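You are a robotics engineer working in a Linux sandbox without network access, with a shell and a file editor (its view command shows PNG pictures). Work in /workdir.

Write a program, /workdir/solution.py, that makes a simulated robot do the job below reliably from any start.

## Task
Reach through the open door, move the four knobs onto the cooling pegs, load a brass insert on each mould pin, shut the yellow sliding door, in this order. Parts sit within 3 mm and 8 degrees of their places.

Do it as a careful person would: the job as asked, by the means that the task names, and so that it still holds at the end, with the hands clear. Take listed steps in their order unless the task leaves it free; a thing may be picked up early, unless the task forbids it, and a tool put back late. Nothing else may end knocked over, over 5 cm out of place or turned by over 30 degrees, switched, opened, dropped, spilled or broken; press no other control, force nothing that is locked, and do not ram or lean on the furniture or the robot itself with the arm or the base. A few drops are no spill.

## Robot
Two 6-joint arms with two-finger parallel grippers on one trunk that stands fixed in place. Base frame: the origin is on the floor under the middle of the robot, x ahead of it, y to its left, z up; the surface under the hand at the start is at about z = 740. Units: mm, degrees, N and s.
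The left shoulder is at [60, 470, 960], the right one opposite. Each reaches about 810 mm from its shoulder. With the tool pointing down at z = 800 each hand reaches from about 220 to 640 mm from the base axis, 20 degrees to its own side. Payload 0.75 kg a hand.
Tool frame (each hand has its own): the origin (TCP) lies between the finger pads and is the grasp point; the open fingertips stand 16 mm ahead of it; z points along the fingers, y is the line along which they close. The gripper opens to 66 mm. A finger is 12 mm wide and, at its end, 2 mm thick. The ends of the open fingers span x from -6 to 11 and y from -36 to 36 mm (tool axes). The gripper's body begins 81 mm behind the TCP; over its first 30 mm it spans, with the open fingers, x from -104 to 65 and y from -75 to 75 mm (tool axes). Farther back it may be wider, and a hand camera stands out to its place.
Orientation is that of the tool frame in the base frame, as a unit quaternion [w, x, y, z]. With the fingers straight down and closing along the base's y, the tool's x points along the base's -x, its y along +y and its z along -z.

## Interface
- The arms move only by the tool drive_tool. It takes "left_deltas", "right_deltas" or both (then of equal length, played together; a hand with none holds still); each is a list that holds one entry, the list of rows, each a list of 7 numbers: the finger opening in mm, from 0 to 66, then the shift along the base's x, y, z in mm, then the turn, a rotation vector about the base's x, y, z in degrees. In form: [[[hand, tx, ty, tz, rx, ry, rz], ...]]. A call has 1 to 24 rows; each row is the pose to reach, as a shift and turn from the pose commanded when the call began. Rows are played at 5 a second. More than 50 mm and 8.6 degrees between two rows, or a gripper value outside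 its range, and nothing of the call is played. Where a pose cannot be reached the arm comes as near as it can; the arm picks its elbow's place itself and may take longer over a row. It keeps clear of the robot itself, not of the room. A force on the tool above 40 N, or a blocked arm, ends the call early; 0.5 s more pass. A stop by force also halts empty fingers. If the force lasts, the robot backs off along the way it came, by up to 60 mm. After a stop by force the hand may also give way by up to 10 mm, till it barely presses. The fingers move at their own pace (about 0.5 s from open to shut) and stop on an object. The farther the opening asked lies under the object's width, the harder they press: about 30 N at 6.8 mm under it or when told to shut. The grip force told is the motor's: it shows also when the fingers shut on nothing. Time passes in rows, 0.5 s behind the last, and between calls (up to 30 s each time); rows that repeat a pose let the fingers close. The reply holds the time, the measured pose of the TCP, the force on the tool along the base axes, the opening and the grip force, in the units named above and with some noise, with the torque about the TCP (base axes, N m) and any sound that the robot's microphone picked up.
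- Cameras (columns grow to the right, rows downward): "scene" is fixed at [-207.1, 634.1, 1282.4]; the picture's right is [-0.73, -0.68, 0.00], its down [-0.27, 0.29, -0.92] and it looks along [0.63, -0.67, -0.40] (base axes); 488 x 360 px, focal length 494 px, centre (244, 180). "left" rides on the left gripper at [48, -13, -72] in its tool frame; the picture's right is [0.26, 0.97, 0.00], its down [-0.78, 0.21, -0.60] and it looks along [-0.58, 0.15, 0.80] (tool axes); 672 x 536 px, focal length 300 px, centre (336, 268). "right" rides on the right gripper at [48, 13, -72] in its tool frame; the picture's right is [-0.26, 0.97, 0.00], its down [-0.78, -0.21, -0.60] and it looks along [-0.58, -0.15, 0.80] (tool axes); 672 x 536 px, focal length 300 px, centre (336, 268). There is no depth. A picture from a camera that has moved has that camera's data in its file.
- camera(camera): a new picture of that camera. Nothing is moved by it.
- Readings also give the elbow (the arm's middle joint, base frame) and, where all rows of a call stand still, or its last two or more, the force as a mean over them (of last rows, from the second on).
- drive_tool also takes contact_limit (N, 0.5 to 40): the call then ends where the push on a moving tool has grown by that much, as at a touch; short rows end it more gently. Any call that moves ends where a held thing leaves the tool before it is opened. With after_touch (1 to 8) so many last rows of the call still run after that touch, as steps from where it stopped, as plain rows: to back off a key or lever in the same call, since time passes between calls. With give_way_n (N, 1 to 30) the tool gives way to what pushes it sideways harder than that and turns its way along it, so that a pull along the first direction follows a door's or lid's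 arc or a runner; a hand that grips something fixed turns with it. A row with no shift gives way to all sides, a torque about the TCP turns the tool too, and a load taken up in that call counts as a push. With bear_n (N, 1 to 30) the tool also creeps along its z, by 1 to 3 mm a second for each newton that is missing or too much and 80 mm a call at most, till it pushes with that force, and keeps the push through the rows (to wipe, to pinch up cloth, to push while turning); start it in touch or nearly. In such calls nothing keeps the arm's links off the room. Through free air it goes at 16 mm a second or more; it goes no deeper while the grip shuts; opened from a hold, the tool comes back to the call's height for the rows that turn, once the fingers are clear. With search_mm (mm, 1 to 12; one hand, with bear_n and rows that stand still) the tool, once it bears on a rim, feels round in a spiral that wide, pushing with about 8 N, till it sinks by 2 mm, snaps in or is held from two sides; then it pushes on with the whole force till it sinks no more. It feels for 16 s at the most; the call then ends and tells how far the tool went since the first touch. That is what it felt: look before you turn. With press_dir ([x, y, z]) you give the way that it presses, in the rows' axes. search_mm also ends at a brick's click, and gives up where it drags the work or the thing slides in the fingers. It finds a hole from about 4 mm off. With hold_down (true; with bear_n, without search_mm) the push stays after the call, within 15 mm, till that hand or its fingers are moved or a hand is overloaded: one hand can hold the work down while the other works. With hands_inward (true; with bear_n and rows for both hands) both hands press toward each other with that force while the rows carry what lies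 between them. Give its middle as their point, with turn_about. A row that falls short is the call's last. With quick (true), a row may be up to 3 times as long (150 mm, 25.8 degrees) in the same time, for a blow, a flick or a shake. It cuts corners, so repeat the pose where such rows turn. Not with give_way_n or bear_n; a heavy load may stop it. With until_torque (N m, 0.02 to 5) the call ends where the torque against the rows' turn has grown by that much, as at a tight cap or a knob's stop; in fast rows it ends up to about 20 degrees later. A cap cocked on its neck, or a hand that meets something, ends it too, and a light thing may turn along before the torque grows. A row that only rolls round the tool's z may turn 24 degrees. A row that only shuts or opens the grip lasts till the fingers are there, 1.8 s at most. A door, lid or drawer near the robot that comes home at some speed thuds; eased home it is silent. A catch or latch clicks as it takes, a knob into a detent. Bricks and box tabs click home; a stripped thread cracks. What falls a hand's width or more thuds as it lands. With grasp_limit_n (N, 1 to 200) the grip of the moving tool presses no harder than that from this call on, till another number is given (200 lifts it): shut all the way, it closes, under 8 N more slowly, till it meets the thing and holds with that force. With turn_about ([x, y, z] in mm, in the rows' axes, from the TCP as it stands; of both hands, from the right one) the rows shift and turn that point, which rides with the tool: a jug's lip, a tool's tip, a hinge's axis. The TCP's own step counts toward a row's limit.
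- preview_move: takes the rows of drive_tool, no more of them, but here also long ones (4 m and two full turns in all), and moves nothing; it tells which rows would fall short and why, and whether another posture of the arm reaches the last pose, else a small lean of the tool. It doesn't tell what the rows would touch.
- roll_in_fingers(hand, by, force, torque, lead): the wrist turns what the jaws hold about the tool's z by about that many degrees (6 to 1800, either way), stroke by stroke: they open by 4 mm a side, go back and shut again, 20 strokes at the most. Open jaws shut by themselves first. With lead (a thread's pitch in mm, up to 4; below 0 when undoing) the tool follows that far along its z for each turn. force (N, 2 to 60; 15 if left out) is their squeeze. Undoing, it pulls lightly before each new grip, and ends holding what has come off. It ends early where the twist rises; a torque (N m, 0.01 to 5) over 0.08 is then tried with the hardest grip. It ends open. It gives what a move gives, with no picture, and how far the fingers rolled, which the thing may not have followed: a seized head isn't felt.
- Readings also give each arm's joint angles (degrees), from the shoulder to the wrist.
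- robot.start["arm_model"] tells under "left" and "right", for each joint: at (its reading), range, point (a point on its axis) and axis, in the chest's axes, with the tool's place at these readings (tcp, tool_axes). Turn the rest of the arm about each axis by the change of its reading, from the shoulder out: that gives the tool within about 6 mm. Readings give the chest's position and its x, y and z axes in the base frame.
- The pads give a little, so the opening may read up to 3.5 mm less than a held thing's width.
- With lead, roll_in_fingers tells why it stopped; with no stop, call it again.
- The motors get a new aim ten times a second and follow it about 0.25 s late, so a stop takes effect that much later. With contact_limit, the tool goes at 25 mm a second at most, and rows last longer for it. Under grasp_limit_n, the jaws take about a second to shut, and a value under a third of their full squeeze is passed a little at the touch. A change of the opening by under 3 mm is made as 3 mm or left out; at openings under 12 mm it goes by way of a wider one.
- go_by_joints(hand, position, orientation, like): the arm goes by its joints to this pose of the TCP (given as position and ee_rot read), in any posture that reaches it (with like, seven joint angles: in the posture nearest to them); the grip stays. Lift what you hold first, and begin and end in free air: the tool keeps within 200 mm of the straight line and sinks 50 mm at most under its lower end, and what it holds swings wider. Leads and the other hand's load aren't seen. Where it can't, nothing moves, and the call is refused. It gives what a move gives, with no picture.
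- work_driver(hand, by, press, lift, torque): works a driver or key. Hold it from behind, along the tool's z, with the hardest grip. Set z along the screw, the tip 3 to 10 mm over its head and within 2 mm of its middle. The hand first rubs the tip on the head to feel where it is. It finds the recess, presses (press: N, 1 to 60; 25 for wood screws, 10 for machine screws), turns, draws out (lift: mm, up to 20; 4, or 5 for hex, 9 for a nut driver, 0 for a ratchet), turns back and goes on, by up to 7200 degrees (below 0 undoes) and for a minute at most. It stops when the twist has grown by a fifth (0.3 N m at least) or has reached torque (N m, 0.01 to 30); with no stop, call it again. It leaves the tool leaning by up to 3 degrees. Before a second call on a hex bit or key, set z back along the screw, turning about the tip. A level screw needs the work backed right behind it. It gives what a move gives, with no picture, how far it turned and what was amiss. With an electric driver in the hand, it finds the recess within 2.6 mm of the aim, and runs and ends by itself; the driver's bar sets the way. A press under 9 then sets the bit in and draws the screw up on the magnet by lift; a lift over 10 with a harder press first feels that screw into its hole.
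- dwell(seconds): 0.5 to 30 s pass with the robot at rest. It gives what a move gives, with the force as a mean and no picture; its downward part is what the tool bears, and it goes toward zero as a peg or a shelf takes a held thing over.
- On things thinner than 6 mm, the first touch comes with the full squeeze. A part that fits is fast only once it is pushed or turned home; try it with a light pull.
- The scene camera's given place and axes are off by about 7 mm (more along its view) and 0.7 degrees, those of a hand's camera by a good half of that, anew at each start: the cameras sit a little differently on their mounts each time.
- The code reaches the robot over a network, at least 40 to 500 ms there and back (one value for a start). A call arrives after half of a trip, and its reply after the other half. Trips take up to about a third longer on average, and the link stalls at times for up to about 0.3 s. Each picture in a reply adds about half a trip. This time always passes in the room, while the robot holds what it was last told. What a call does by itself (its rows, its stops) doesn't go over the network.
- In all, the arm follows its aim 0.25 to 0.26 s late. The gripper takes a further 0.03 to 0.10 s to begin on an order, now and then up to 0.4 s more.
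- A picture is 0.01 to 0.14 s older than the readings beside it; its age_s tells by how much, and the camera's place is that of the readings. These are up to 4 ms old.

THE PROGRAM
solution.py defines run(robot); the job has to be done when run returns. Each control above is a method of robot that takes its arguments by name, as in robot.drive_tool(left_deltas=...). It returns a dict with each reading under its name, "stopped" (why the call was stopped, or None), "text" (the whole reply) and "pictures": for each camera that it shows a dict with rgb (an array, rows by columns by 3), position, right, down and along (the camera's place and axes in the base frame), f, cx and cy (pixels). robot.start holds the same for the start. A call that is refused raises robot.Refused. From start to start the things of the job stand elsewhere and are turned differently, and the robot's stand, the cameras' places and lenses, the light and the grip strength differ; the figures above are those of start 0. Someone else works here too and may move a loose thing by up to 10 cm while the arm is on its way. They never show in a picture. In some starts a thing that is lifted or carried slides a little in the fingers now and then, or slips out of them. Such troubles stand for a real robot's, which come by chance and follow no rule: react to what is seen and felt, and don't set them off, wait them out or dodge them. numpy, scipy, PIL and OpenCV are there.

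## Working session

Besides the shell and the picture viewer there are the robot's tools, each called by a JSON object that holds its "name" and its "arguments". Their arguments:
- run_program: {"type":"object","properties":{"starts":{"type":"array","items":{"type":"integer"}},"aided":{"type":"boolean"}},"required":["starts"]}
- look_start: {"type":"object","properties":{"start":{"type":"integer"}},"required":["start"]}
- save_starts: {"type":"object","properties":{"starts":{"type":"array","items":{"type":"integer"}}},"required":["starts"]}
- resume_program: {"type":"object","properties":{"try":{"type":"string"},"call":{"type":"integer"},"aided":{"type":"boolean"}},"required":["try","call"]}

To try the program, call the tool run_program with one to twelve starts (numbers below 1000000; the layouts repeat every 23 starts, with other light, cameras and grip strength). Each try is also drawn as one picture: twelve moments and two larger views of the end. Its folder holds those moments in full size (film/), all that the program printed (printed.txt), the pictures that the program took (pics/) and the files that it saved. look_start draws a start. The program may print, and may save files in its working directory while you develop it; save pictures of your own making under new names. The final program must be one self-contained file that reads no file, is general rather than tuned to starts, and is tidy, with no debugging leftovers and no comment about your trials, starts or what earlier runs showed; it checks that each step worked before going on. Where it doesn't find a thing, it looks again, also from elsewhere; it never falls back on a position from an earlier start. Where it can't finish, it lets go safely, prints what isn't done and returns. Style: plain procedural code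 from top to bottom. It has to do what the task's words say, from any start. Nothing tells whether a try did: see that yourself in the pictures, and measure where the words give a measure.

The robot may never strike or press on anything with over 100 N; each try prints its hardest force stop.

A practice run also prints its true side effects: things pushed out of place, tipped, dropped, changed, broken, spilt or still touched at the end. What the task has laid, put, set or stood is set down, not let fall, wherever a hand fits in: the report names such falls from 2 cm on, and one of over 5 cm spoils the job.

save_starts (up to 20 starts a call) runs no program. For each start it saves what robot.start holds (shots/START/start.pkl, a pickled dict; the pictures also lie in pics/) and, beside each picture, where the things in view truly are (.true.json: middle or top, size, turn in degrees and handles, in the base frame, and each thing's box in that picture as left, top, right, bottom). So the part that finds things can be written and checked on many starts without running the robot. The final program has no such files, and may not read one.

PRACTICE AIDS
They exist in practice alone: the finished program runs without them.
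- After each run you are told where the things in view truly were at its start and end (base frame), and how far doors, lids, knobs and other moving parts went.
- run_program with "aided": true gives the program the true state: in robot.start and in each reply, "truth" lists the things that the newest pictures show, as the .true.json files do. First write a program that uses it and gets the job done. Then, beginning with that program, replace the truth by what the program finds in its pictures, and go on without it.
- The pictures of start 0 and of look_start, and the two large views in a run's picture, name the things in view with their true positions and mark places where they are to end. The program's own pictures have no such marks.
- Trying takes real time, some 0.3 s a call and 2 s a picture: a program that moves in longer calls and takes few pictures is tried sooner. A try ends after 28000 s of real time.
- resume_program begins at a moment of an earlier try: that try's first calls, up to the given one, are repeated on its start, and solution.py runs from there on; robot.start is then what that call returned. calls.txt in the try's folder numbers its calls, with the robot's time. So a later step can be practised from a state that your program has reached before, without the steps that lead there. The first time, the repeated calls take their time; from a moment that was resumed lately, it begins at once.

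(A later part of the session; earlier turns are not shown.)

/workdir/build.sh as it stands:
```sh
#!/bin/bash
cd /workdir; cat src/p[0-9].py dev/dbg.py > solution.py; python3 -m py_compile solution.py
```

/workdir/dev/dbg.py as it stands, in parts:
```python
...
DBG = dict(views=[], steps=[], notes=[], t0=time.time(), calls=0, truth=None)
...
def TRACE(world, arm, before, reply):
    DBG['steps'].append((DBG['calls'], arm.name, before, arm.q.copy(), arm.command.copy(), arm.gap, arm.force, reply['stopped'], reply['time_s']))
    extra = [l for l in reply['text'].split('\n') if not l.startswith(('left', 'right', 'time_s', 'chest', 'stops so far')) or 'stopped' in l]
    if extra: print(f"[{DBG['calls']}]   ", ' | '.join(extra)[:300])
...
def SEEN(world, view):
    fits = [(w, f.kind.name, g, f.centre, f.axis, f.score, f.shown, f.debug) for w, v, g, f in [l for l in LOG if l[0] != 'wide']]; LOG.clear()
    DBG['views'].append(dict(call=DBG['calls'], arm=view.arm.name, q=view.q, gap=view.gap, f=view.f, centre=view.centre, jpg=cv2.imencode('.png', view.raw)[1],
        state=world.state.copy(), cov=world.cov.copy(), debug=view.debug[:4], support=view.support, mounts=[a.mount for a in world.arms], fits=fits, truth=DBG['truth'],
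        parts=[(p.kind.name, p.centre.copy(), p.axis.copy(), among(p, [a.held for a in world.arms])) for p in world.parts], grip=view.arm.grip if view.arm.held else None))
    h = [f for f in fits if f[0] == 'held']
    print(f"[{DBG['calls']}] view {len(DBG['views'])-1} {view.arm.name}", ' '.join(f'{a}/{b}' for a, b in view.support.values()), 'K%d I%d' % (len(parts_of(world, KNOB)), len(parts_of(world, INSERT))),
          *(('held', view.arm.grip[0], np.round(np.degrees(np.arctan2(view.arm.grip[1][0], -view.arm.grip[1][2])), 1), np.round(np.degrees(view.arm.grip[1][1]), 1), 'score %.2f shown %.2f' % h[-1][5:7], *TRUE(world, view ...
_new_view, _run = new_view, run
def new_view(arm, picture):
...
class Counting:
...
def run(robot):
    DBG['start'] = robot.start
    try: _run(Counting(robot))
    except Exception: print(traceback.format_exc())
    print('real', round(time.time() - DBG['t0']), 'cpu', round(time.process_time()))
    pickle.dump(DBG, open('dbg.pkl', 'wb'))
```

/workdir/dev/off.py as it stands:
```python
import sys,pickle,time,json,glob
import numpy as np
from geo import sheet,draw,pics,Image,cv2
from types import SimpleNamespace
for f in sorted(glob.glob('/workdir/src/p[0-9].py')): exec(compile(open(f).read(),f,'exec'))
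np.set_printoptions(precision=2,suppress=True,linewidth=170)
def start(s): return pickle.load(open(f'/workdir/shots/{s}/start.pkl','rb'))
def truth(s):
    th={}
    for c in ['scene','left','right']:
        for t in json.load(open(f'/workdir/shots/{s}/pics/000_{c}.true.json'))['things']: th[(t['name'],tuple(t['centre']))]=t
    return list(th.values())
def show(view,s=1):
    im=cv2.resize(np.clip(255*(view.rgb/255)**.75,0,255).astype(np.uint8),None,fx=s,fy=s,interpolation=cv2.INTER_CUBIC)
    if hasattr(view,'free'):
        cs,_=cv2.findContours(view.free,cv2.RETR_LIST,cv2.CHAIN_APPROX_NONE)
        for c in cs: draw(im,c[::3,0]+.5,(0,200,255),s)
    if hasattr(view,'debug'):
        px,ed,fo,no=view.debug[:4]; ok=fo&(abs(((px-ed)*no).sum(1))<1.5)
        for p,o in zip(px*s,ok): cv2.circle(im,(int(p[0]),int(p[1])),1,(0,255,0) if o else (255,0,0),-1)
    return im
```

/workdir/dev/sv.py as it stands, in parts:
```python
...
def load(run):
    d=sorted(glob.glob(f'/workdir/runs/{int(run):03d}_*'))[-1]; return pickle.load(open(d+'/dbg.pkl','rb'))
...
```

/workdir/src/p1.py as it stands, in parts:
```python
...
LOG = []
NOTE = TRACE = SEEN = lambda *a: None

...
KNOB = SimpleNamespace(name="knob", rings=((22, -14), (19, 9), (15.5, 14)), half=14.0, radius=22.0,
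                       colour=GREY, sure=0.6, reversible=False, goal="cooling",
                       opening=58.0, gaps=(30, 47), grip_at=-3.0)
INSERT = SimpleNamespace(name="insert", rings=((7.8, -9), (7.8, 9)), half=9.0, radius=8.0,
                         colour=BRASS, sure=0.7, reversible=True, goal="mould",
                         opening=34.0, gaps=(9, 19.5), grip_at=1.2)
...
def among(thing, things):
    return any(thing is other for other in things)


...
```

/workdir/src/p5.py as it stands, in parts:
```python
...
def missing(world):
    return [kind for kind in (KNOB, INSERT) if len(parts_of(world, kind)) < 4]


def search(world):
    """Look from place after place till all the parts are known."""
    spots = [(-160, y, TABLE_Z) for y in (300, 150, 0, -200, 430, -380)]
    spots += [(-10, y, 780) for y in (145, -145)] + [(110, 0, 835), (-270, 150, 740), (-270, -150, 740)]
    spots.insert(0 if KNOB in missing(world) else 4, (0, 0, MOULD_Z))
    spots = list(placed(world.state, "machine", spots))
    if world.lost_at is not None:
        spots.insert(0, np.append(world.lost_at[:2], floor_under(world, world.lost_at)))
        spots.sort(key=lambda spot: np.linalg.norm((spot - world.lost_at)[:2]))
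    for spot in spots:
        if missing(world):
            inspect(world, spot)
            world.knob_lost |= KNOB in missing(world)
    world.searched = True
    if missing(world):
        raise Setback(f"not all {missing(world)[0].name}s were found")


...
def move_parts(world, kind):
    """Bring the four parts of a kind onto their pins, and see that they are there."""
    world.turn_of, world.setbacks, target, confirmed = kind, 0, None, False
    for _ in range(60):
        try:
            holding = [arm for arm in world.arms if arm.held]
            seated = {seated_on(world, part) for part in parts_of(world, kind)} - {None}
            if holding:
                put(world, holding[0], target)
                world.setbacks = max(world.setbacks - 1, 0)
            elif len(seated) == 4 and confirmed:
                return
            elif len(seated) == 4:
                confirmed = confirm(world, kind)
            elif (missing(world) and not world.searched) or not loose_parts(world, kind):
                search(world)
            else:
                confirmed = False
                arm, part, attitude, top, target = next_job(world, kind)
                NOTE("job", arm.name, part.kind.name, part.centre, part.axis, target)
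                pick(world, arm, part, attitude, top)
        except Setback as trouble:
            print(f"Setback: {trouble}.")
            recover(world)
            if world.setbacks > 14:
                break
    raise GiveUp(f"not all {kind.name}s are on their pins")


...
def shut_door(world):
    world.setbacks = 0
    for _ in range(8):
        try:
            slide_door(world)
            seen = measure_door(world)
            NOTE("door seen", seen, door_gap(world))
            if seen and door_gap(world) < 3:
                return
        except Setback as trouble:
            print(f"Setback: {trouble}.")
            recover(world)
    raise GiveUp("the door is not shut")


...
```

```bash
cd /workdir; cat dev/sv.py; cat dev/rp.py; cat dev/t23.py; cat tab.py; python3 tab.py 0 23
```

```text
# show views of a run with fits:  sv.py RUN v1 v2 ... [-c crop] 
import sys,glob,pickle,numpy as np,cv2
from geo import sheet,draw
np.set_printoptions(precision=1,suppress=True,linewidth=170)
def load(run):
    d=sorted(glob.glob(f'/workdir/runs/{int(run):03d}_*'))[-1]; return pickle.load(open(d+'/dbg.pkl','rb'))
def pic(v,s=1,marks=True,which=None):
    raw=cv2.imdecode(v['jpg'],1)
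    im=cv2.resize(np.clip(255*(raw/255)**.8,0,255).astype(np.uint8),None,fx=s,fy=s,interpolation=cv2.INTER_CUBIC)
    if marks:
        px,ed,fo,no=v['debug']; ok=fo&(abs(((px-ed)*no).sum(1))<1.5)
        for p,o in zip(px*s,ok): cv2.circle(im,(int(p[0]),int(p[1])),1,(0,255,0) if o else (255,0,0),-1)
        for w,k,g,c,a,sc,sh,(px,ed,fo,no) in v['fits']:
            if w=='find' and sc<0.45: continue
            for p,o in zip(px*s,fo): cv2.circle(im,(int(p[0]),int(p[1])),1,(255,0,255) if o else (0,200,255),-1)
    return im
if __name__=='__main__':
    D=load(sys.argv[1]); a=sys.argv[2:]; marks='-n' not in a; a=[x for x in a if x!='-n']
    ids=[int(x) for x in a]
    for i in ids:
        v=D['views'][i]; print(i,'call',v['call'],v['arm'],'gap',v['gap'],'state',v['state'][12*(v['arm']=='right'):][:12],v['state'][24:])
        for w,k,g,c,ax,sc,sh,_ in v['fits']:
            if w!='find' or sc>0.45: print('    ',w,k,g,'->',c,np.round(ax,2).tolist(),'%.2f %.2f'%(sc,sh))
        if v['truth']:
            for t in v['truth']: print('      T',t.get('name'),t.get('centre'),t.get('tilt'),t.get('yaw')) if isinstance(t,dict) else print(t)
    n=len(ids); sheet([pic(D['views'][i],marks=marks) for i in ids],'sv.png',cols=2 if n<=4 else 3,scale=1 if n<=6 else .75)
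# replay the localisation of a logged run
from off import *
from sv import load
QUIET=False
def mkview(w,v):
    arm=w.arms[v['arm']=='right']; raw=cv2.imdecode(v['jpg'],1)
    return SimpleNamespace(arm=arm,q=v['q'],gap=v['gap'],f=v['f'],centre=v['centre'],rgb=cv2.GaussianBlur(raw.astype(np.float32),(0,0),0.7))
def setparts(w,v):
    w.parts=[]
    for a in w.arms: a.held=None
    for k,c,ax,h in v['parts']:
        p=SimpleNamespace(kind=KNOB if k=='knob' else INSERT,centre=c.copy(),axis=ax.copy(),doubt=0,distance=np.inf,view=None); w.parts.append(p)
        if h: a=w.arms[v['arm']=='right']; a.held=p; a.grip=v['grip']
def replay(run,upto=999,each=None):
    D=load(run); w=new_world(SimpleNamespace(start=D['start'])); find_machine(w); out=[]
    for i,v in enumerate(D['views'][:upto]):
        if i<2: continue
        view=mkview(w,v); arm=view.arm
        for st in D['steps']:
            if D['views'][i-1]['call']<st[0]<=v['call']: loosen_arm(w,w.arms[st[1]=='right'],way(st[2],st[3]))
        arm.q=v['q']; setparts(w,v)
        if each: each(w,view,i,v)
        t=time.time(); view.support=measure_place(w,view); out.append(view)
        print(i,v['arm'],' '.join(f'{a}/{b}' for a,b in view.support.values()),' | was',' '.join(f'{a}/{b}' for a,b in v['support'].values()),np.round(w.state[arm.index:arm.index+12],1).tolist(),np.round(w.state[24:27],1),'%.2f'%(time.time()-t),*([] if QUIET else [l for l in LOG if l[0]=='wide'][-1][1:]))
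    return w,out
if __name__=='__main__':
    w,out=replay(sys.argv[1])
    ids=[int(x) for x in sys.argv[2:]]
    if ids: sheet([show(out[i-2]) for i in ids],'sv.png',cols=3,scale=1 if len(ids)<=6 else .75)
from off import *
def true_world(s):
    w=new_world(SimpleNamespace(start=start(s))); th=truth(s); d=[t for t in th if 'door' in t['name']][0]['centre']; w.state[24:26]=d[0]+81,d[1]-383.4
    for t in th:
        if 'door' in t['name']: continue
        ax=UP
        if 45<t.get('tilt',0)<135: ax=np.array(t.get('axis',about(2,t.get('turn',0))[:,0]),float)
        w.parts.append(SimpleNamespace(kind=KNOB if 'knob' in t['name'] else INSERT,axis=ax,centre=np.array(t['centre'],float),t=t))
    return w
def yl(a): return round(np.degrees(np.arctan2(-a[0,1],a[1,1]))),round(np.degrees(np.arctan2(-a[2,0],-a[2,2])))
if __name__=='__main__':
  for s in range(int(sys.argv[1]),int(sys.argv[2])):
    w=true_world(s); t=time.time(); print('==',s,w.state[24:26],len(w.parts),[p.t for p in w.parts if p.t.get('tilt')])
    for kind in (KNOB,INSERT):
        for i in range(10):
            if not loose_parts(w,kind): break
            try: arm,part,att,top,(fr,foot)=next_job(w,kind)
            except Setback as e: print('   FAIL',e,[p.centre for p in loose_parts(w,kind)]); break
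            c=direct_job(w,kind)[0]
            print('  ',part.kind.name,arm.name,part.centre-[*w.state[24:26],0],yl(att),'->',fr,foot[:2],round(c,1))
            part.centre=placed(w.state,fr,foot)+UP*part.kind.half; part.axis=UP
    print(round(time.time()-t))
import json,pickle,sys
for s in range(int(sys.argv[1]),int(sys.argv[2])):
    d=pickle.load(open(f'shots/{s}/start.pkl','rb'))
    th={}
    for c in ['scene','left','right']:
        for t in json.load(open(f'shots/{s}/pics/000_{c}.true.json'))['things']:
            th[(t['name'],tuple(t['centre']))]=t
    print('==',s,d['left_position'],d['right_position'],d['chest position'],d['arm_model']['left']['point'][1], d['pictures']['scene']['position'])
    for n in ['fluted knob','brass insert','yellow sliding door']:
        print('  ',n[:6],' '.join(f"{[int(x) for x in t['centre']]}{'T%d'%t['tilt'] if t.get('tilt') else ''}{t.get('handles','')}{t.get('now','')}{t.get('axis','')}" for k,t in sorted(th.items()) if k[0]==n))
    for k in th:
        if k[0] not in ['fluted knob','brass insert','yellow sliding door']: print('   other',th[k])
== 0 [276.3, 85.9, 1060.9] [261.3, -123.6, 1098.9] [0.0, 0.1, 960.0] [60.0, 470.0, 0.0] [-207.1  634.1 1282.4]
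   fluted [433, -54, 849] [456, 11, 849] [517, -54, 849] [517, 33, 849]
   brass  [268, -87, 761] [278, 313, 749] [363, 145, 747]T90 [387, 54, 763]
   yellow [394, 373, 1003][[349.0, 225.0, 930.0]]395.0[0.0, 1.0, 0.0]
== 1 [336.1, 246.2, 1077.9] [287.8, -29.0, 1062.9] [0.1, 0.1, 959.8] [60.0, 470.0, 0.0] [-341.   535.6 1446.3]
   fluted [433, 134, 849] [439, 72, 849] [517, 47, 849] [517, 134, 849]
   brass  [271, 307, 761] [282, 216, 761] [319, 289, 749] [350, 374, 749]
   yellow [394, 473, 1003][[349.0, 325.0, 930.0]]395.0[0.0, 1.0, 0.0]
== 2 [305.6, 177.6, 1034.3] [338.4, -101.7, 1033.3] [0.0, -0.1, 959.9] [60.0, 470.0, 0.0] [-975.5 -951.4 1651.3]
   fluted [433, -3, 849] [433, 84, 849] [497, 20, 849] [517, 84, 849]
   brass  [315, 331, 749] [358, 244, 747]T90 [368, 327, 749] [394, 126, 763]
   yellow [394, 423, 1003][[349.0, 275.0, 930.0]]395.0[0.0, 1.0, 0.0]
== 3 [351.0, 48.1, 1032.1] [350.4, -229.0, 1029.7] [0.2, 0.1, 959.8] [60.0, 470.0, 0.0] [-489.   724.2 1431.4]
   fluted [433, -154, 849] [446, -89, 849] [517, -154, 849] [517, -67, 849]
   brass  [276, -130, 749] [326, 4, 749] [327, 87, 749] [374, 75, 749]
   yellow [394, 273, 1003][[349.0, 125.0, 930.0]]395.0[0.0, 1.0, 0.0]
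   other {'name': 'leaflet', 'centre': [494.0, -571.0, 873.0], 'size': [420.0, 193.0, 265.0], 'yaw': -83.0, 'tilt': 0, 'foot_top_z': [740.0, 1005.0], 'box': [0, 181, 295, 508]}
== 4 [283.8, 54.8, 1130.6] [284.5, -210.1, 1149.3] [0.0, 0.1, 959.9] [60.0, 470.0, 0.0] [  -51.  -1021.2  1299.9]
   fluted [483, -153, 849] [509, -71, 849] [567, -153, 849] [567, -66, 849]
   brass  [305, 216, 749] [308, 83, 761] [388, -146, 749] [406, 36, 749]
   yellow [444, 273, 1003][[399.0, 125.0, 930.0]]395.0[0.0, 1.0, 0.0]
== 5 [349.1, 49.9, 1032.7] [286.3, -208.3, 1133.7] [-0.1, 0.0, 959.9] [60.0, 470.0, 0.0] [-303.6  462.8 1173.9]
   fluted [483, -153, 849] [483, -66, 849] [549, -85, 849] [567, -153, 849]
   brass  [310, 208, 749] [325, -71, 749] [363, -13, 747]T90
   yellow [444, 273, 1003][[399.0, 125.0, 930.0]]395.0[0.0, 1.0, 0.0]
== 6 [274.0, 91.6, 1071.8] [264.0, -116.8, 1081.4] [-0.0, 0.1, 960.0] [60.0, 470.0, 0.0] [-699.8 -813.5 1429.7]
   fluted [433, -54, 849] [458, 14, 849] [517, -54, 849] [517, 33, 849]
   brass  [327, 183, 749] [346, 59, 749] [348, 149, 749]T180 [355, 304, 749]
   yellow [394, 373, 1003][[349.0, 225.0, 930.0]]395.0[0.0, 1.0, 0.0]
== 7 [340.1, 91.8, 1032.9] [302.7, -183.2, 1062.7] [-0.0, -0.2, 959.8] [60.0, 470.0, 0.0] [-228.9  598.  1206.2]
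   fluted [433, -104, 849] [451, -43, 849] [517, -104, 849] [517, -17, 849]
   brass  [324, 37, 749] [340, -134, 749] [392, 111, 763]
   yellow [394, 323, 1003][[349.0, 175.0, 930.0]]395.0[0.0, 1.0, 0.0]
== 8 [273.3, 95.3, 1075.9] [333.6, -117.3, 1033.3] [0.2, 0.0, 960.0] [60.0, 470.0, 0.0] [ -69.8  699.2 1291. ]
   fluted [433, -54, 849] [452, 8, 849] [517, -54, 849] [517, 33, 849]
   brass  [316, 250, 749] [335, 55, 749] [355, 91, 749] [359, 152, 749]
   yellow [394, 373, 1003][[349.0, 225.0, 930.0]]395.0[0.0, 1.0, 0.0]
   other {'name': 'leaflet', 'centre': [434.0, -506.0, 873.0], 'size': [420.0, 193.0, 265.0], 'yaw': -97.0, 'tilt': 0, 'foot_top_z': [740.0, 1005.0], 'box': [0, 184, 254, 484]}
== 9 [333.9, 116.3, 1033.6] [275.1, -86.9, 1079.6] [0.1, -0.1, 960.0] [60.0, 470.0, 0.0] [-375.   515.4 1298.7]
   fluted [433, -54, 849] [455, 20, 849] [517, -54, 849] [517, 33, 849]
   brass  [261, 317, 749] [338, -73, 749] [375, -23, 749] [394, -120, 763]
   yellow [394, 373, 1003][[349.0, 225.0, 930.0]]395.0[0.0, 1.0, 0.0]
== 10 [279.5, 78.1, 1092.8] [318.5, -151.7, 1057.5] [-0.1, 0.0, 959.9] [60.0, 470.0, 0.0] [-125.4   37.4 1508.2]
   fluted [433, -104, 849] [433, -17, 849] [495, -78, 849] [517, -17, 849]
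   brass  [281, -63, 749] [341, -119, 749]
   yellow [394, 323, 1003][[349.0, 175.0, 930.0]]395.0[0.0, 1.0, 0.0]
== 11 [294.9, 196.4, 1098.6] [284.2, -48.7, 1071.4] [0.0, 0.1, 959.9] [60.0, 470.0, 0.0] [-165.9 -821.1 1338.7]
   fluted [433, 133, 849] [449, 67, 849] [517, 46, 849] [517, 133, 849]
   brass  [261, 417, 749] [324, 37, 749] [340, 396, 749] [366, 243, 749]
   yellow [394, 473, 1003][[349.0, 325.0, 930.0]]395.0[0.0, 1.0, 0.0]
== 12 [261.9, 123.1, 1101.4] [316.9, -158.5, 1034.1] [0.1, -0.1, 959.8] [60.0, 470.0, 0.0] [-245.8  633.9 1214.1]
   fluted [433, -54, 849] [433, 33, 849] [493, 13, 849] [517, -54, 849]
   brass  [287, -34, 749] [322, 100, 749] [350, 40, 749] [352, 160, 747]T90
   yellow [394, 373, 1003][[349.0, 225.0, 930.0]]395.0[0.0, 1.0, 0.0]
   other {'name': 'leaflet', 'centre': [488.0, -478.0, 873.0], 'size': [420.0, 193.0, 265.0], 'yaw': -88.0, 'tilt': 0, 'foot_top_z': [740.0, 1005.0], 'box': [3, 212, 296, 504]}
== 13 [269.2, 108.1, 1096.5] [265.2, -116.0, 1095.5] [-0.0, -0.0, 960.1] [60.0, 470.0, 0.0] [-132.8  744.6 1857.7]
   fluted [433, 33, 849] [459, -35, 849] [517, -54, 849] [517, 33, 849]
   brass  [277, 24, 749] [280, 304, 749] [321, 117, 749] [351, 301, 749]
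   yellow [394, 373, 1003][[349.0, 225.0, 930.0]]395.0[0.0, 1.0, 0.0]
== 14 [294.4, 195.0, 1073.1] [345.3, -74.5, 1033.1] [0.1, -0.1, 960.0] [60.0, 470.0, 0.0] [   77.6 -1015.6  1137. ]
   fluted [433, -4, 849] [433, 83, 849] [493, 74, 849] [517, -4, 849]
   brass  [272, 79, 749] [331, 24, 749] [361, 145, 749] [368, 347, 749]
   yellow [394, 423, 1003][[349.0, 275.0, 930.0]]395.0[0.0, 1.0, 0.0]
   other {'name': 'leaflet', 'centre': [510.0, -425.0, 873.0], 'size': [420.0, 193.0, 265.0], 'yaw': -87.0, 'tilt': 0, 'foot_top_z': [740.0, 1005.0], 'box': [12, 214, 300, 498]}
== 15 [315.2, 157.8, 1076.2] [312.1, -164.8, 1071.3] [-0.1, -0.0, 960.0] [60.0, 470.0, 0.0] [-156.  -935.1 1243.2]
   fluted [433, -54, 849] [455, 9, 849] [517, -54, 849] [517, 33, 849]
   brass  [320, 296, 749] [325, 82, 749] [349, -78, 749] [396, 2, 763]
   yellow [394, 373, 1003][[349.0, 225.0, 930.0]]395.0[0.0, 1.0, 0.0]
   other {'name': 'leaflet', 'centre': [493.0, -462.0, 873.0], 'size': [420.0, 193.0, 265.0], 'yaw': -82.0, 'tilt': 0, 'foot_top_z': [740.0, 1005.0], 'box': [3, 150, 320, 449]}
== 16 [278.3, 80.4, 1058.1] [290.8, -201.9, 1058.8] [0.0, 0.0, 959.8] [60.0, 470.0, 0.0] [   58.8 -1109.3  1177.6]
   fluted [433, -104, 849] [456, -39, 849] [517, -104, 849] [517, -17, 849]
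   brass  [264, -23, 749] [266, 260, 749] [313, 257, 749] [367, 96, 749]
   yellow [394, 323, 1003][[349.0, 175.0, 930.0]]395.0[0.0, 1.0, 0.0]
== 17 [272.1, 97.9, 1082.8] [316.6, -156.6, 1034.0] [-0.0, 0.0, 960.0] [60.0, 470.0, 0.0] [-328.9  520.3 1316.1]
   fluted [433, -54, 849] [458, 8, 849] [517, -54, 849] [517, 33, 849]
   brass  [301, -32, 747]T90 [350, -60, 749] [398, 130, 763]
   yellow [394, 373, 1003][[349.0, 225.0, 930.0]]395.0[0.0, 1.0, 0.0]
   other {'name': 'leaflet', 'centre': [526.0, -446.0, 873.0], 'size': [420.0, 193.0, 265.0], 'yaw': -90.0, 'tilt': 0, 'foot_top_z': [740.0, 1005.0], 'box': [0, 226, 327, 521]}
== 18 [271.9, 99.7, 1101.1] [273.8, -92.6, 1072.2] [-0.1, 0.0, 960.0] [60.0, 470.0, 0.0] [-121.8   29.4 1508.9]
   fluted [433, -54, 849] [453, 13, 849] [517, -54, 849] [517, 33, 849]
   brass  [316, 80, 749] [343, 298, 749] [355, 153, 749] [394, 92, 763]
   yellow [394, 373, 1003][[349.0, 225.0, 930.0]]395.0[0.0, 1.0, 0.0]
== 19 [307.1, 177.0, 1128.8] [280.6, -68.7, 1054.0] [-0.1, 0.2, 960.0] [60.0, 470.0, 0.0] [-337.7 1554.3 2329. ]
   fluted [433, -4, 849] [439, 59, 849] [517, -4, 849] [517, 83, 849]
   brass  [293, 290, 761] [311, 199, 749] [321, 18, 749] [336, -35, 749]
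   yellow [394, 423, 1003][[349.0, 275.0, 930.0]]395.0[0.0, 1.0, 0.0]
   other {'name': 'leaflet', 'centre': [395.0, -432.0, 873.0], 'size': [420.0, 193.0, 265.0], 'yaw': -101.0, 'tilt': 0, 'foot_top_z': [740.0, 1005.0], 'box': [0, 163, 277, 426]}
== 20 [280.8, 71.9, 1127.2] [319.6, -268.9, 1104.9] [0.1, -0.1, 960.1] [60.0, 470.0, 0.0] [   20.4 -1101.   1115.3]
   fluted [483, -154, 849] [509, -72, 849] [567, -154, 849] [567, -67, 849]
   brass  [292, 203, 749] [333, 20, 761] [410, 149, 749] [447, 25, 763]
   yellow [444, 273, 1003][[399.0, 125.0, 930.0]]395.0[0.0, 1.0, 0.0]
== 21 [318.7, 152.7, 1033.7] [324.5, -140.2, 1033.5] [-0.1, -0.1, 960.1] [60.0, 470.0, 0.0] [-126.    29.8 1501.9]
   fluted [433, -54, 849] [452, 15, 849] [517, -54, 849] [517, 33, 849]
   brass  [284, 321, 749] [330, 296, 749] [357, -76, 749]
   yellow [394, 373, 1003][[349.0, 225.0, 930.0]]395.0[0.0, 1.0, 0.0]
   other {'name': 'leaflet', 'centre': [435.0, -473.0, 873.0], 'size': [420.0, 193.0, 265.0], 'yaw': -98.0, 'tilt': 0, 'foot_top_z': [740.0, 1005.0], 'box': [0, 183, 280, 476]}
== 22 [336.3, 245.8, 1034.6] [342.8, -77.6, 1032.6] [-0.0, -0.1, 960.0] [60.0, 470.0, 0.0] [-115.9   12.7 1512.5]
   fluted [433, 46, 849] [455, 110, 849] [517, 46, 849] [517, 133, 849]
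   brass  [276, 409, 749] [354, 375, 749] [387, 187, 763] [394, 78, 763]
   yellow [394, 473, 1003][[349.0, 325.0, 930.0]]395.0[0.0, 1.0, 0.0]
   other {'name': 'leaflet', 'centre': [496.0, -392.0, 873.0], 'size': [420.0, 193.0, 265.0], 'yaw': -78.0, 'tilt': 0, 'foot_top_z': [740.0, 1005.0], 'box': [0, 168, 308, 536]}
```

```bash
cd /workdir; python3 - <<'E'
import re
p=open('src/p5.py').read()
p=p.replace("0 if KNOB in missing(world) else 4","0 if among(KNOB, missing(world)) else 4").replace("world.knob_lost |= KNOB in missing(world)","world.knob_lost |= among(KNOB, missing(world))")
p=p.replace("""    for _ in range(60):
        try:
            holding""","""    for _ in range(60):
        SNAP(world)
        try:
            holding""").replace("""    for _ in range(8):
        try:
            slide_door""","""    for _ in range(8):
        SNAP(world)
        try:
            slide_door""")
open('src/p5.py','w').write(p)
p=open('src/p1.py').read()
p=p.replace("NOTE = TRACE = SEEN = lambda","NOTE = TRACE = SEEN = SNAP = lambda")
open('src/p1.py','w').write(p)
d=open('dev/dbg.py').read()
d=d.replace("_new_view, _run = new_view, run","""def SNAP(world):
    import copy
    parts = [dict({k: v for k, v in vars(p).items() if k not in ('view', 'debug')}, kind=p.kind.name) for p in world.parts]
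    arms = [dict(vars(a), held=next((i for i, p in enumerate(world.parts) if p is a.held), None)) for a in world.arms]
    rest = {k: v for k, v in vars(world).items() if k not in ('robot', 'arms', 'parts', 'turn_of')}
    DBG.setdefault('snaps', {})[DBG['calls']] = copy.deepcopy((parts, arms, rest, world.turn_of.name))
def UNSNAP(snap, robot):
    kinds = dict(knob=KNOB, insert=INSERT)
    parts = [SimpleNamespace(**dict(p, kind=kinds[p['kind']], view=None)) for p in snap[0]]
    arms = [SimpleNamespace(**dict(a, held=None if a['held'] is None else parts[a['held']])) for a in snap[1]]
    return SimpleNamespace(robot=robot, parts=parts, arms=arms, turn_of=kinds[snap[3]], **snap[2])
_new_view, _run = new_view, run""")
d=d.replace("""    try: _run(Counting(robot))""","""    try:
        if RESUME:
            global new_world, find_machine, move_parts
            old = pickle.load(open(RESUME[0], 'rb')); DBG['calls'] = RESUME[1]; DBG['start'] = old['start']
            w = UNSNAP(old['snaps'][RESUME[1]], Counting(robot)); first = w.turn_of
            new_world = lambda r: w; find_machine = lambda w: None; _mp = move_parts
            move_parts = lambda w, kind: None if (kind is KNOB and first is INSERT) or RESUME[2:] else _mp(w, kind)
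        _run(Counting(robot))""")
open('dev/dbg.py','w').write(d)
open('build.sh','w').write('''#!/bin/bash
# build.sh [RUN CALL [door]]
cd /workdir
R=None
if [ -n "$1" ]; then R="('$(ls -d /workdir/runs/$1*| tail -1)/dbg.pkl', $2${3:+, 1})"; fi
(cat src/p[0-9].py; echo; echo "RESUME = $R"; cat dev/dbg.py) > solution.py
python3 -c "import solution"
''')
E
./build.sh; cat dev/off.py
```

```text
import sys,pickle,time,json,glob
import numpy as np
from geo import sheet,draw,pics,Image,cv2
from types import SimpleNamespace
for f in sorted(glob.glob('/workdir/src/p[0-9].py')): exec(compile(open(f).read(),f,'exec'))
np.set_printoptions(precision=2,suppress=True,linewidth=170)
def start(s): return pickle.load(open(f'/workdir/shots/{s}/start.pkl','rb'))
def truth(s):
    th={}
    for c in ['scene','left','right']:
        for t in json.load(open(f'/workdir/shots/{s}/pics/000_{c}.true.json'))['things']: th[(t['name'],tuple(t['centre']))]=t
    return list(th.values())
def show(view,s=1):
    im=cv2.resize(np.clip(255*(view.rgb/255)**.75,0,255).astype(np.uint8),None,fx=s,fy=s,interpolation=cv2.INTER_CUBIC)
    if hasattr(view,'free'):
        cs,_=cv2.findContours(view.free,cv2.RETR_LIST,cv2.CHAIN_APPROX_NONE)
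        for c in cs: draw(im,c[::3,0]+.5,(0,200,255),s)
    if hasattr(view,'debug'):
        px,ed,fo,no=view.debug[:4]; ok=fo&(abs(((px-ed)*no).sum(1))<1.5)
        for p,o in zip(px*s,ok): cv2.circle(im,(int(p[0]),int(p[1])),1,(0,255,0) if o else (255,0,0),-1)
    return im
```

{"name": "run_program", "arguments": {"starts": [6], "aided": true}}

```text
start 6: the program ran to its end; ended at 1058 s after 435 calls; force stops 0; side effects: none; picture: runs/013_start6/film.png
truly, at the start (base frame, mm): fluted knob middle [458.0, 14.0, 849.0], turned -97.0 degrees; brass insert middle [355.0, 304.0, 749.0], turned 125.0 degrees; fluted knob middle [433.0, -54.0, 849.0], turned -90.0 degrees; brass insert middle [327.0, 183.0, 749.0], turned 99.0 degrees; fluted knob middle [517.0, 33.0, 849.0], turned -90.0 degrees; brass insert middle [348.0, 149.0, 749.0], turned 170.0 degrees; fluted knob middle [517.0, -54.0, 849.0], turned -90.0 degrees; brass insert middle [346.0, 59.0, 749.0], turned -19.0 degrees; yellow sliding door middle [394.0, 373.0, 1003.0], slid to 395.0 (shut 0.0, open 395.0)
truly, at the end (base frame, mm): fluted knob middle [282.0, -95.0, 766.0], turned -79.0 degrees; brass insert middle [355.0, 304.0, 749.0], turned 125.0 degrees; fluted knob middle [390.0, -321.0, 754.0], turned 110.0 degrees; brass insert middle [327.0, 183.0, 749.0], turned 99.0 degrees; fluted knob middle [282.0, -165.0, 766.0], turned -169.0 degrees; brass insert middle [348.0, 149.0, 749.0], turned 170.0 degrees; fluted knob middle [282.0, -305.0, 766.0], turned -140.0 degrees; brass insert middle [346.0, 59.0, 749.0], turned -19.0 degrees; yellow sliding door middle [394.0, 373.0, 1003.0], slid to 395.0 (shut 0.0, open 395.0); leaflet middle [477.0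, -488.0, 873.0], turned -101.0 degrees
truly, parts that move: yellow sliding door slides from 0 (shut) to 395 (open) mm: 395 at the start, 395 to 395 on the way, 395 at the end
59] gap 41.1 [ 0.8 -0.6  9. ]
[360]    stopped in row 8 (left hand): the held thing left the tool; the commanded pose is now the measured one
Setback: the knob slipped out of the fingers.
[365] view 103 left 144/193 122/157 0/0 0/0 0/0 K3 I4
[372] view 104 right 159/220 211/214 0/0 0/0 9/9 K3 I4
[374] view 105 right 132/178 12/12 0/0 0/0 0/0 K3 I4
[376] view 106 right 82/109 43/47 0/0 1/1 33/34 K3 I4
[378] view 107 right 96/106 188/206 66/67 127/152 23/34 K3 I4
[381] view 108 right 210/275 178/183 26/26 86/94 0/0 K3 I4
[383] view 109 right 48/76 22/23 0/0 86/98 163/194 K3 I4
[385] view 110 right 149/212 0/0 71/73 0/0 0/0 K4 I4
[385] job left knob [513.4  31.  849. ] [-0. -0.  1.] ('cooling', (-193.0, -155.0, 752.0))
[390] view 111 left 59/61 98/113 0/0 0/0 0/0 K4 I4
[395] at grip [ 0.5  0.5 -1.3]
[396] view 112 left 28/28 91/95 0/0 0/0 0/0 K4 I4
[398] gap 40.1 [ 1.6  0.1 10.4]
[400] view 113 left 66/69 117/130 0/0 0/0 0/0 K4 I4 held [ 1.5 -0.2 10.3] -34.6 0.0 score 0.49 shown 1.00 ERR [-0.2 -0.6 -0. ] tilt 1 1
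[403] view 114 left 31/42 0/0 47/48 0/0 0/0 K4 I4 held [ 1.3 -0.1 10.4] -35.4 -0.2 score 0.53 shown 1.00 ERR [-0.1 -1.3  0.4] tilt 2 3
[405] view 115 left 25/35 0/0 24/24 0/0 0/0 K4 I4 held [ 1.3 -0.1 10.4] -35.1 -0.2 score 0.58 shown 1.00 ERR [ 0.  -1.1  0.9] tilt 0 1
[405] lower [ -1.1  -1.6 -26.9] 0 [-1.7  0.4 -1.4] [-0.4 -0.3  2.1]
[406] lower [  1.5  -1.  -20.2] 0 [ 1.1 -2.7  4.2] [-2.7  8.8  1.3]
[407] lower [  1.    0.7 -16.7] 0 [ 0.8  0.4 -0. ] [-4.4  9.5  1.5]
[408] lower [  0.9   0.7 -16.9] 0 [ 1.6  0.9 -0.1] [ 3.3 -5.7 -3.6]
[409] lower [ -0.   -0.1 -16.9] 0 [ 1.2  1.  -0.4] [ 2.  -4.7 -3.9]
[410] lower [ -1.9   0.5 -15.1] 0 [ 0.1 -0.   0.1] [-4.7  9.3  2. ]
[411] lower [  0.4   0.6 -14.4] 0 [-0.8  0.3  2. ] [  6.  -10.2  -4.8]
[412] lower [  1.1   1.2 -12. ] 0 [ 0.5 -0.1  0.6] [-1.5  3.9  2.8]
[413] lower [ 1.5  0.3 -8.2] 0 [1.8 0.2 0.9] [-4.   6.3  1.5]
[414] lower [ 1.5  0.3 -4.6] 0 [ 1.4  1.3 -0.5] [-3.8  6.8  2. ]
[415] lower [ 1.6  0.  -1.6] 0 [ 1.3  1.4 -0.6] [-4.6  8.2  2.5]
[416] lower [ 0.9  0.7 -1.4] 1 [1.3 0.4 0. ] [-5.4 11.1  4.8]
[417] lower [ 1.   1.3 -1. ] 2 [2.  0.5 0.2] [-7.3 15.9  7.2]
[421] view 116 left 26/36 0/0 81/83 0/0 0/0 K4 I4
Setback: no knob can be reached.
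Setback: no knob can be reached.
Setback: no knob can be reached.
Setback: no knob can be reached.
Setback: no knob can be reached.
Setback: no knob can be reached.
Setback: no knob can be reached.
Not done: not all knobs are on their pins.
real 549 cpu 225
```

```bash
cd /workdir; grep -v "lower\|^\[.*view.*I[0-9]$" runs/013_start6/printed.txt | cut -c1-190 | head -120
```

```text
[4] job left knob [451.6  11.4 849. ] [-0. -0.  1.] ('cooling', (-193.0, -85.0, 752.0))
[13] at grip [ 0.6  0.9 -1.2]
[16] gap 41.7 [2.7 1.5 8.9]
[17]    stopped in row 8 (left hand): the held thing left the tool; the commanded pose is now the measured one
Setback: the knob slipped out of the fingers.
[18]    stopped in row 1 (left hand): the held thing left the tool; the commanded pose is now the measured one
[21] job left knob [449.3   9.2 849. ] [-0. -0.  1.] ('cooling', (-193.0, -85.0, 752.0))
[32] at grip [-0.6 -0.4  0.6]
[35] gap 40.0 [ 1.7 -1.   7.8]
[37] view 9 left 82/114 107/122 22/22 0/0 0/0 K4 I4 held [ 0.3 -0.   5.1] -25.4 -0.2 score 0.56 shown 1.00 ERR [ 0.3 -2.1 -0.2] tilt 2 1
[40] view 10 left 142/158 9/9 45/85 0/0 0/0 K4 I4 held [0.4 0.2 5.4] -25.6 -0.3 score 0.60 shown 1.00 ERR [-0.5  1.3  0.4] tilt 1 3
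[42] view 11 left 131/145 0/0 12/43 0/0 0/0 K4 I4 held [0.3 0.3 5.6] -25.2 -0.4 score 0.61 shown 1.00 ERR [-0.3  1.4  0.8] tilt 0 2
[55] job right knob [425.3 -56.7 849. ] [-0. -0.  1.] ('cooling', (-193.0, -225.0, 752.0))
[68] at grip [-0.2 -0.7 -0.5]
[71] gap 40.3 [4.3 1.1 7. ]
[73] view 15 right 139/193 100/117 0/0 0/0 0/0 K4 I4 held [ 6.4 -0.4  6. ] -13.2 0.0 score 0.72 shown 1.00 ERR [-1.4 -1.7  0.6] tilt 1 1
[74]    stopped in row 4 (right hand): the held thing left the tool; the commanded pose is now the measured one
Setback: the knob slipped out of the fingers.
Setback: the picture does not match the machine.
Setback: the picture does not match the machine.
Setback: the picture does not match the machine.
Setback: the picture does not match the machine.
Setback: the picture does not match the machine.
Setback: the picture does not match the machine.
Setback: not all knobs were found.
[306] job right knob [513.7 -56.  849.1] [-0. -0.  1.] ('cooling', (-193.0, -225.0, 752.0))
Setback: the right arm finds no free path.
[309] job right knob [513.7 -56.  849.1] [-0. -0.  1.] ('cooling', (-193.0, -295.0, 752.0))
[322] at grip [0.3 0.7 1.2]
[325] gap 41.3 [1.6 0.9 6.4]
[327] view 97 right 59/66 85/89 0/0 0/0 0/0 K3 I4 held [2.6 0.  8.2] -25.4 -0.0 score 0.53 shown 1.00 ERR [ 0.8 -1.5  0.5] tilt 7 3
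[331] view 98 right 4/8 0/0 36/43 0/0 0/0 K3 I4 held [2.6 0.2 8.5] -25.4 -0.0 score 0.38 shown 1.00 ERR [-0.9 -0.7  1.1] tilt 0 5
[333] view 99 right 2/2 0/0 28/28 0/0 0/0 K3 I4 held [2.5 0.2 8.7] -25.0 -0.1 score 0.61 shown 1.00 ERR [-1.  -1.4  0.5] tilt 1 5
[345] job left knob [514.   30.4 849.1] [0. 0. 1.] ('cooling', (-193.0, -155.0, 752.0))
[356] at grip [ 0.8 -0.4  0. ]
[359] gap 41.1 [ 0.8 -0.6  9. ]
[360]    stopped in row 8 (left hand): the held thing left the tool; the commanded pose is now the measured one
Setback: the knob slipped out of the fingers.
[385] job left knob [513.4  31.  849. ] [-0. -0.  1.] ('cooling', (-193.0, -155.0, 752.0))
[395] at grip [ 0.5  0.5 -1.3]
[398] gap 40.1 [ 1.6  0.1 10.4]
[400] view 113 left 66/69 117/130 0/0 0/0 0/0 K4 I4 held [ 1.5 -0.2 10.3] -34.6 0.0 score 0.49 shown 1.00 ERR [-0.2 -0.6 -0. ] tilt 1 1
[403] view 114 left 31/42 0/0 47/48 0/0 0/0 K4 I4 held [ 1.3 -0.1 10.4] -35.4 -0.2 score 0.53 shown 1.00 ERR [-0.1 -1.3  0.4] tilt 2 3
[405] view 115 left 25/35 0/0 24/24 0/0 0/0 K4 I4 held [ 1.3 -0.1 10.4] -35.1 -0.2 score 0.58 shown 1.00 ERR [ 0.  -1.1  0.9] tilt 0 1
Setback: no knob can be reached.
Setback: no knob can be reached.
Setback: no knob can be reached.
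Setback: no knob can be reached.
Setback: no knob can be reached.
Setback: no knob can be reached.
Setback: no knob can be reached.
Not done: not all knobs are on their pins.
real 549 cpu 225
```

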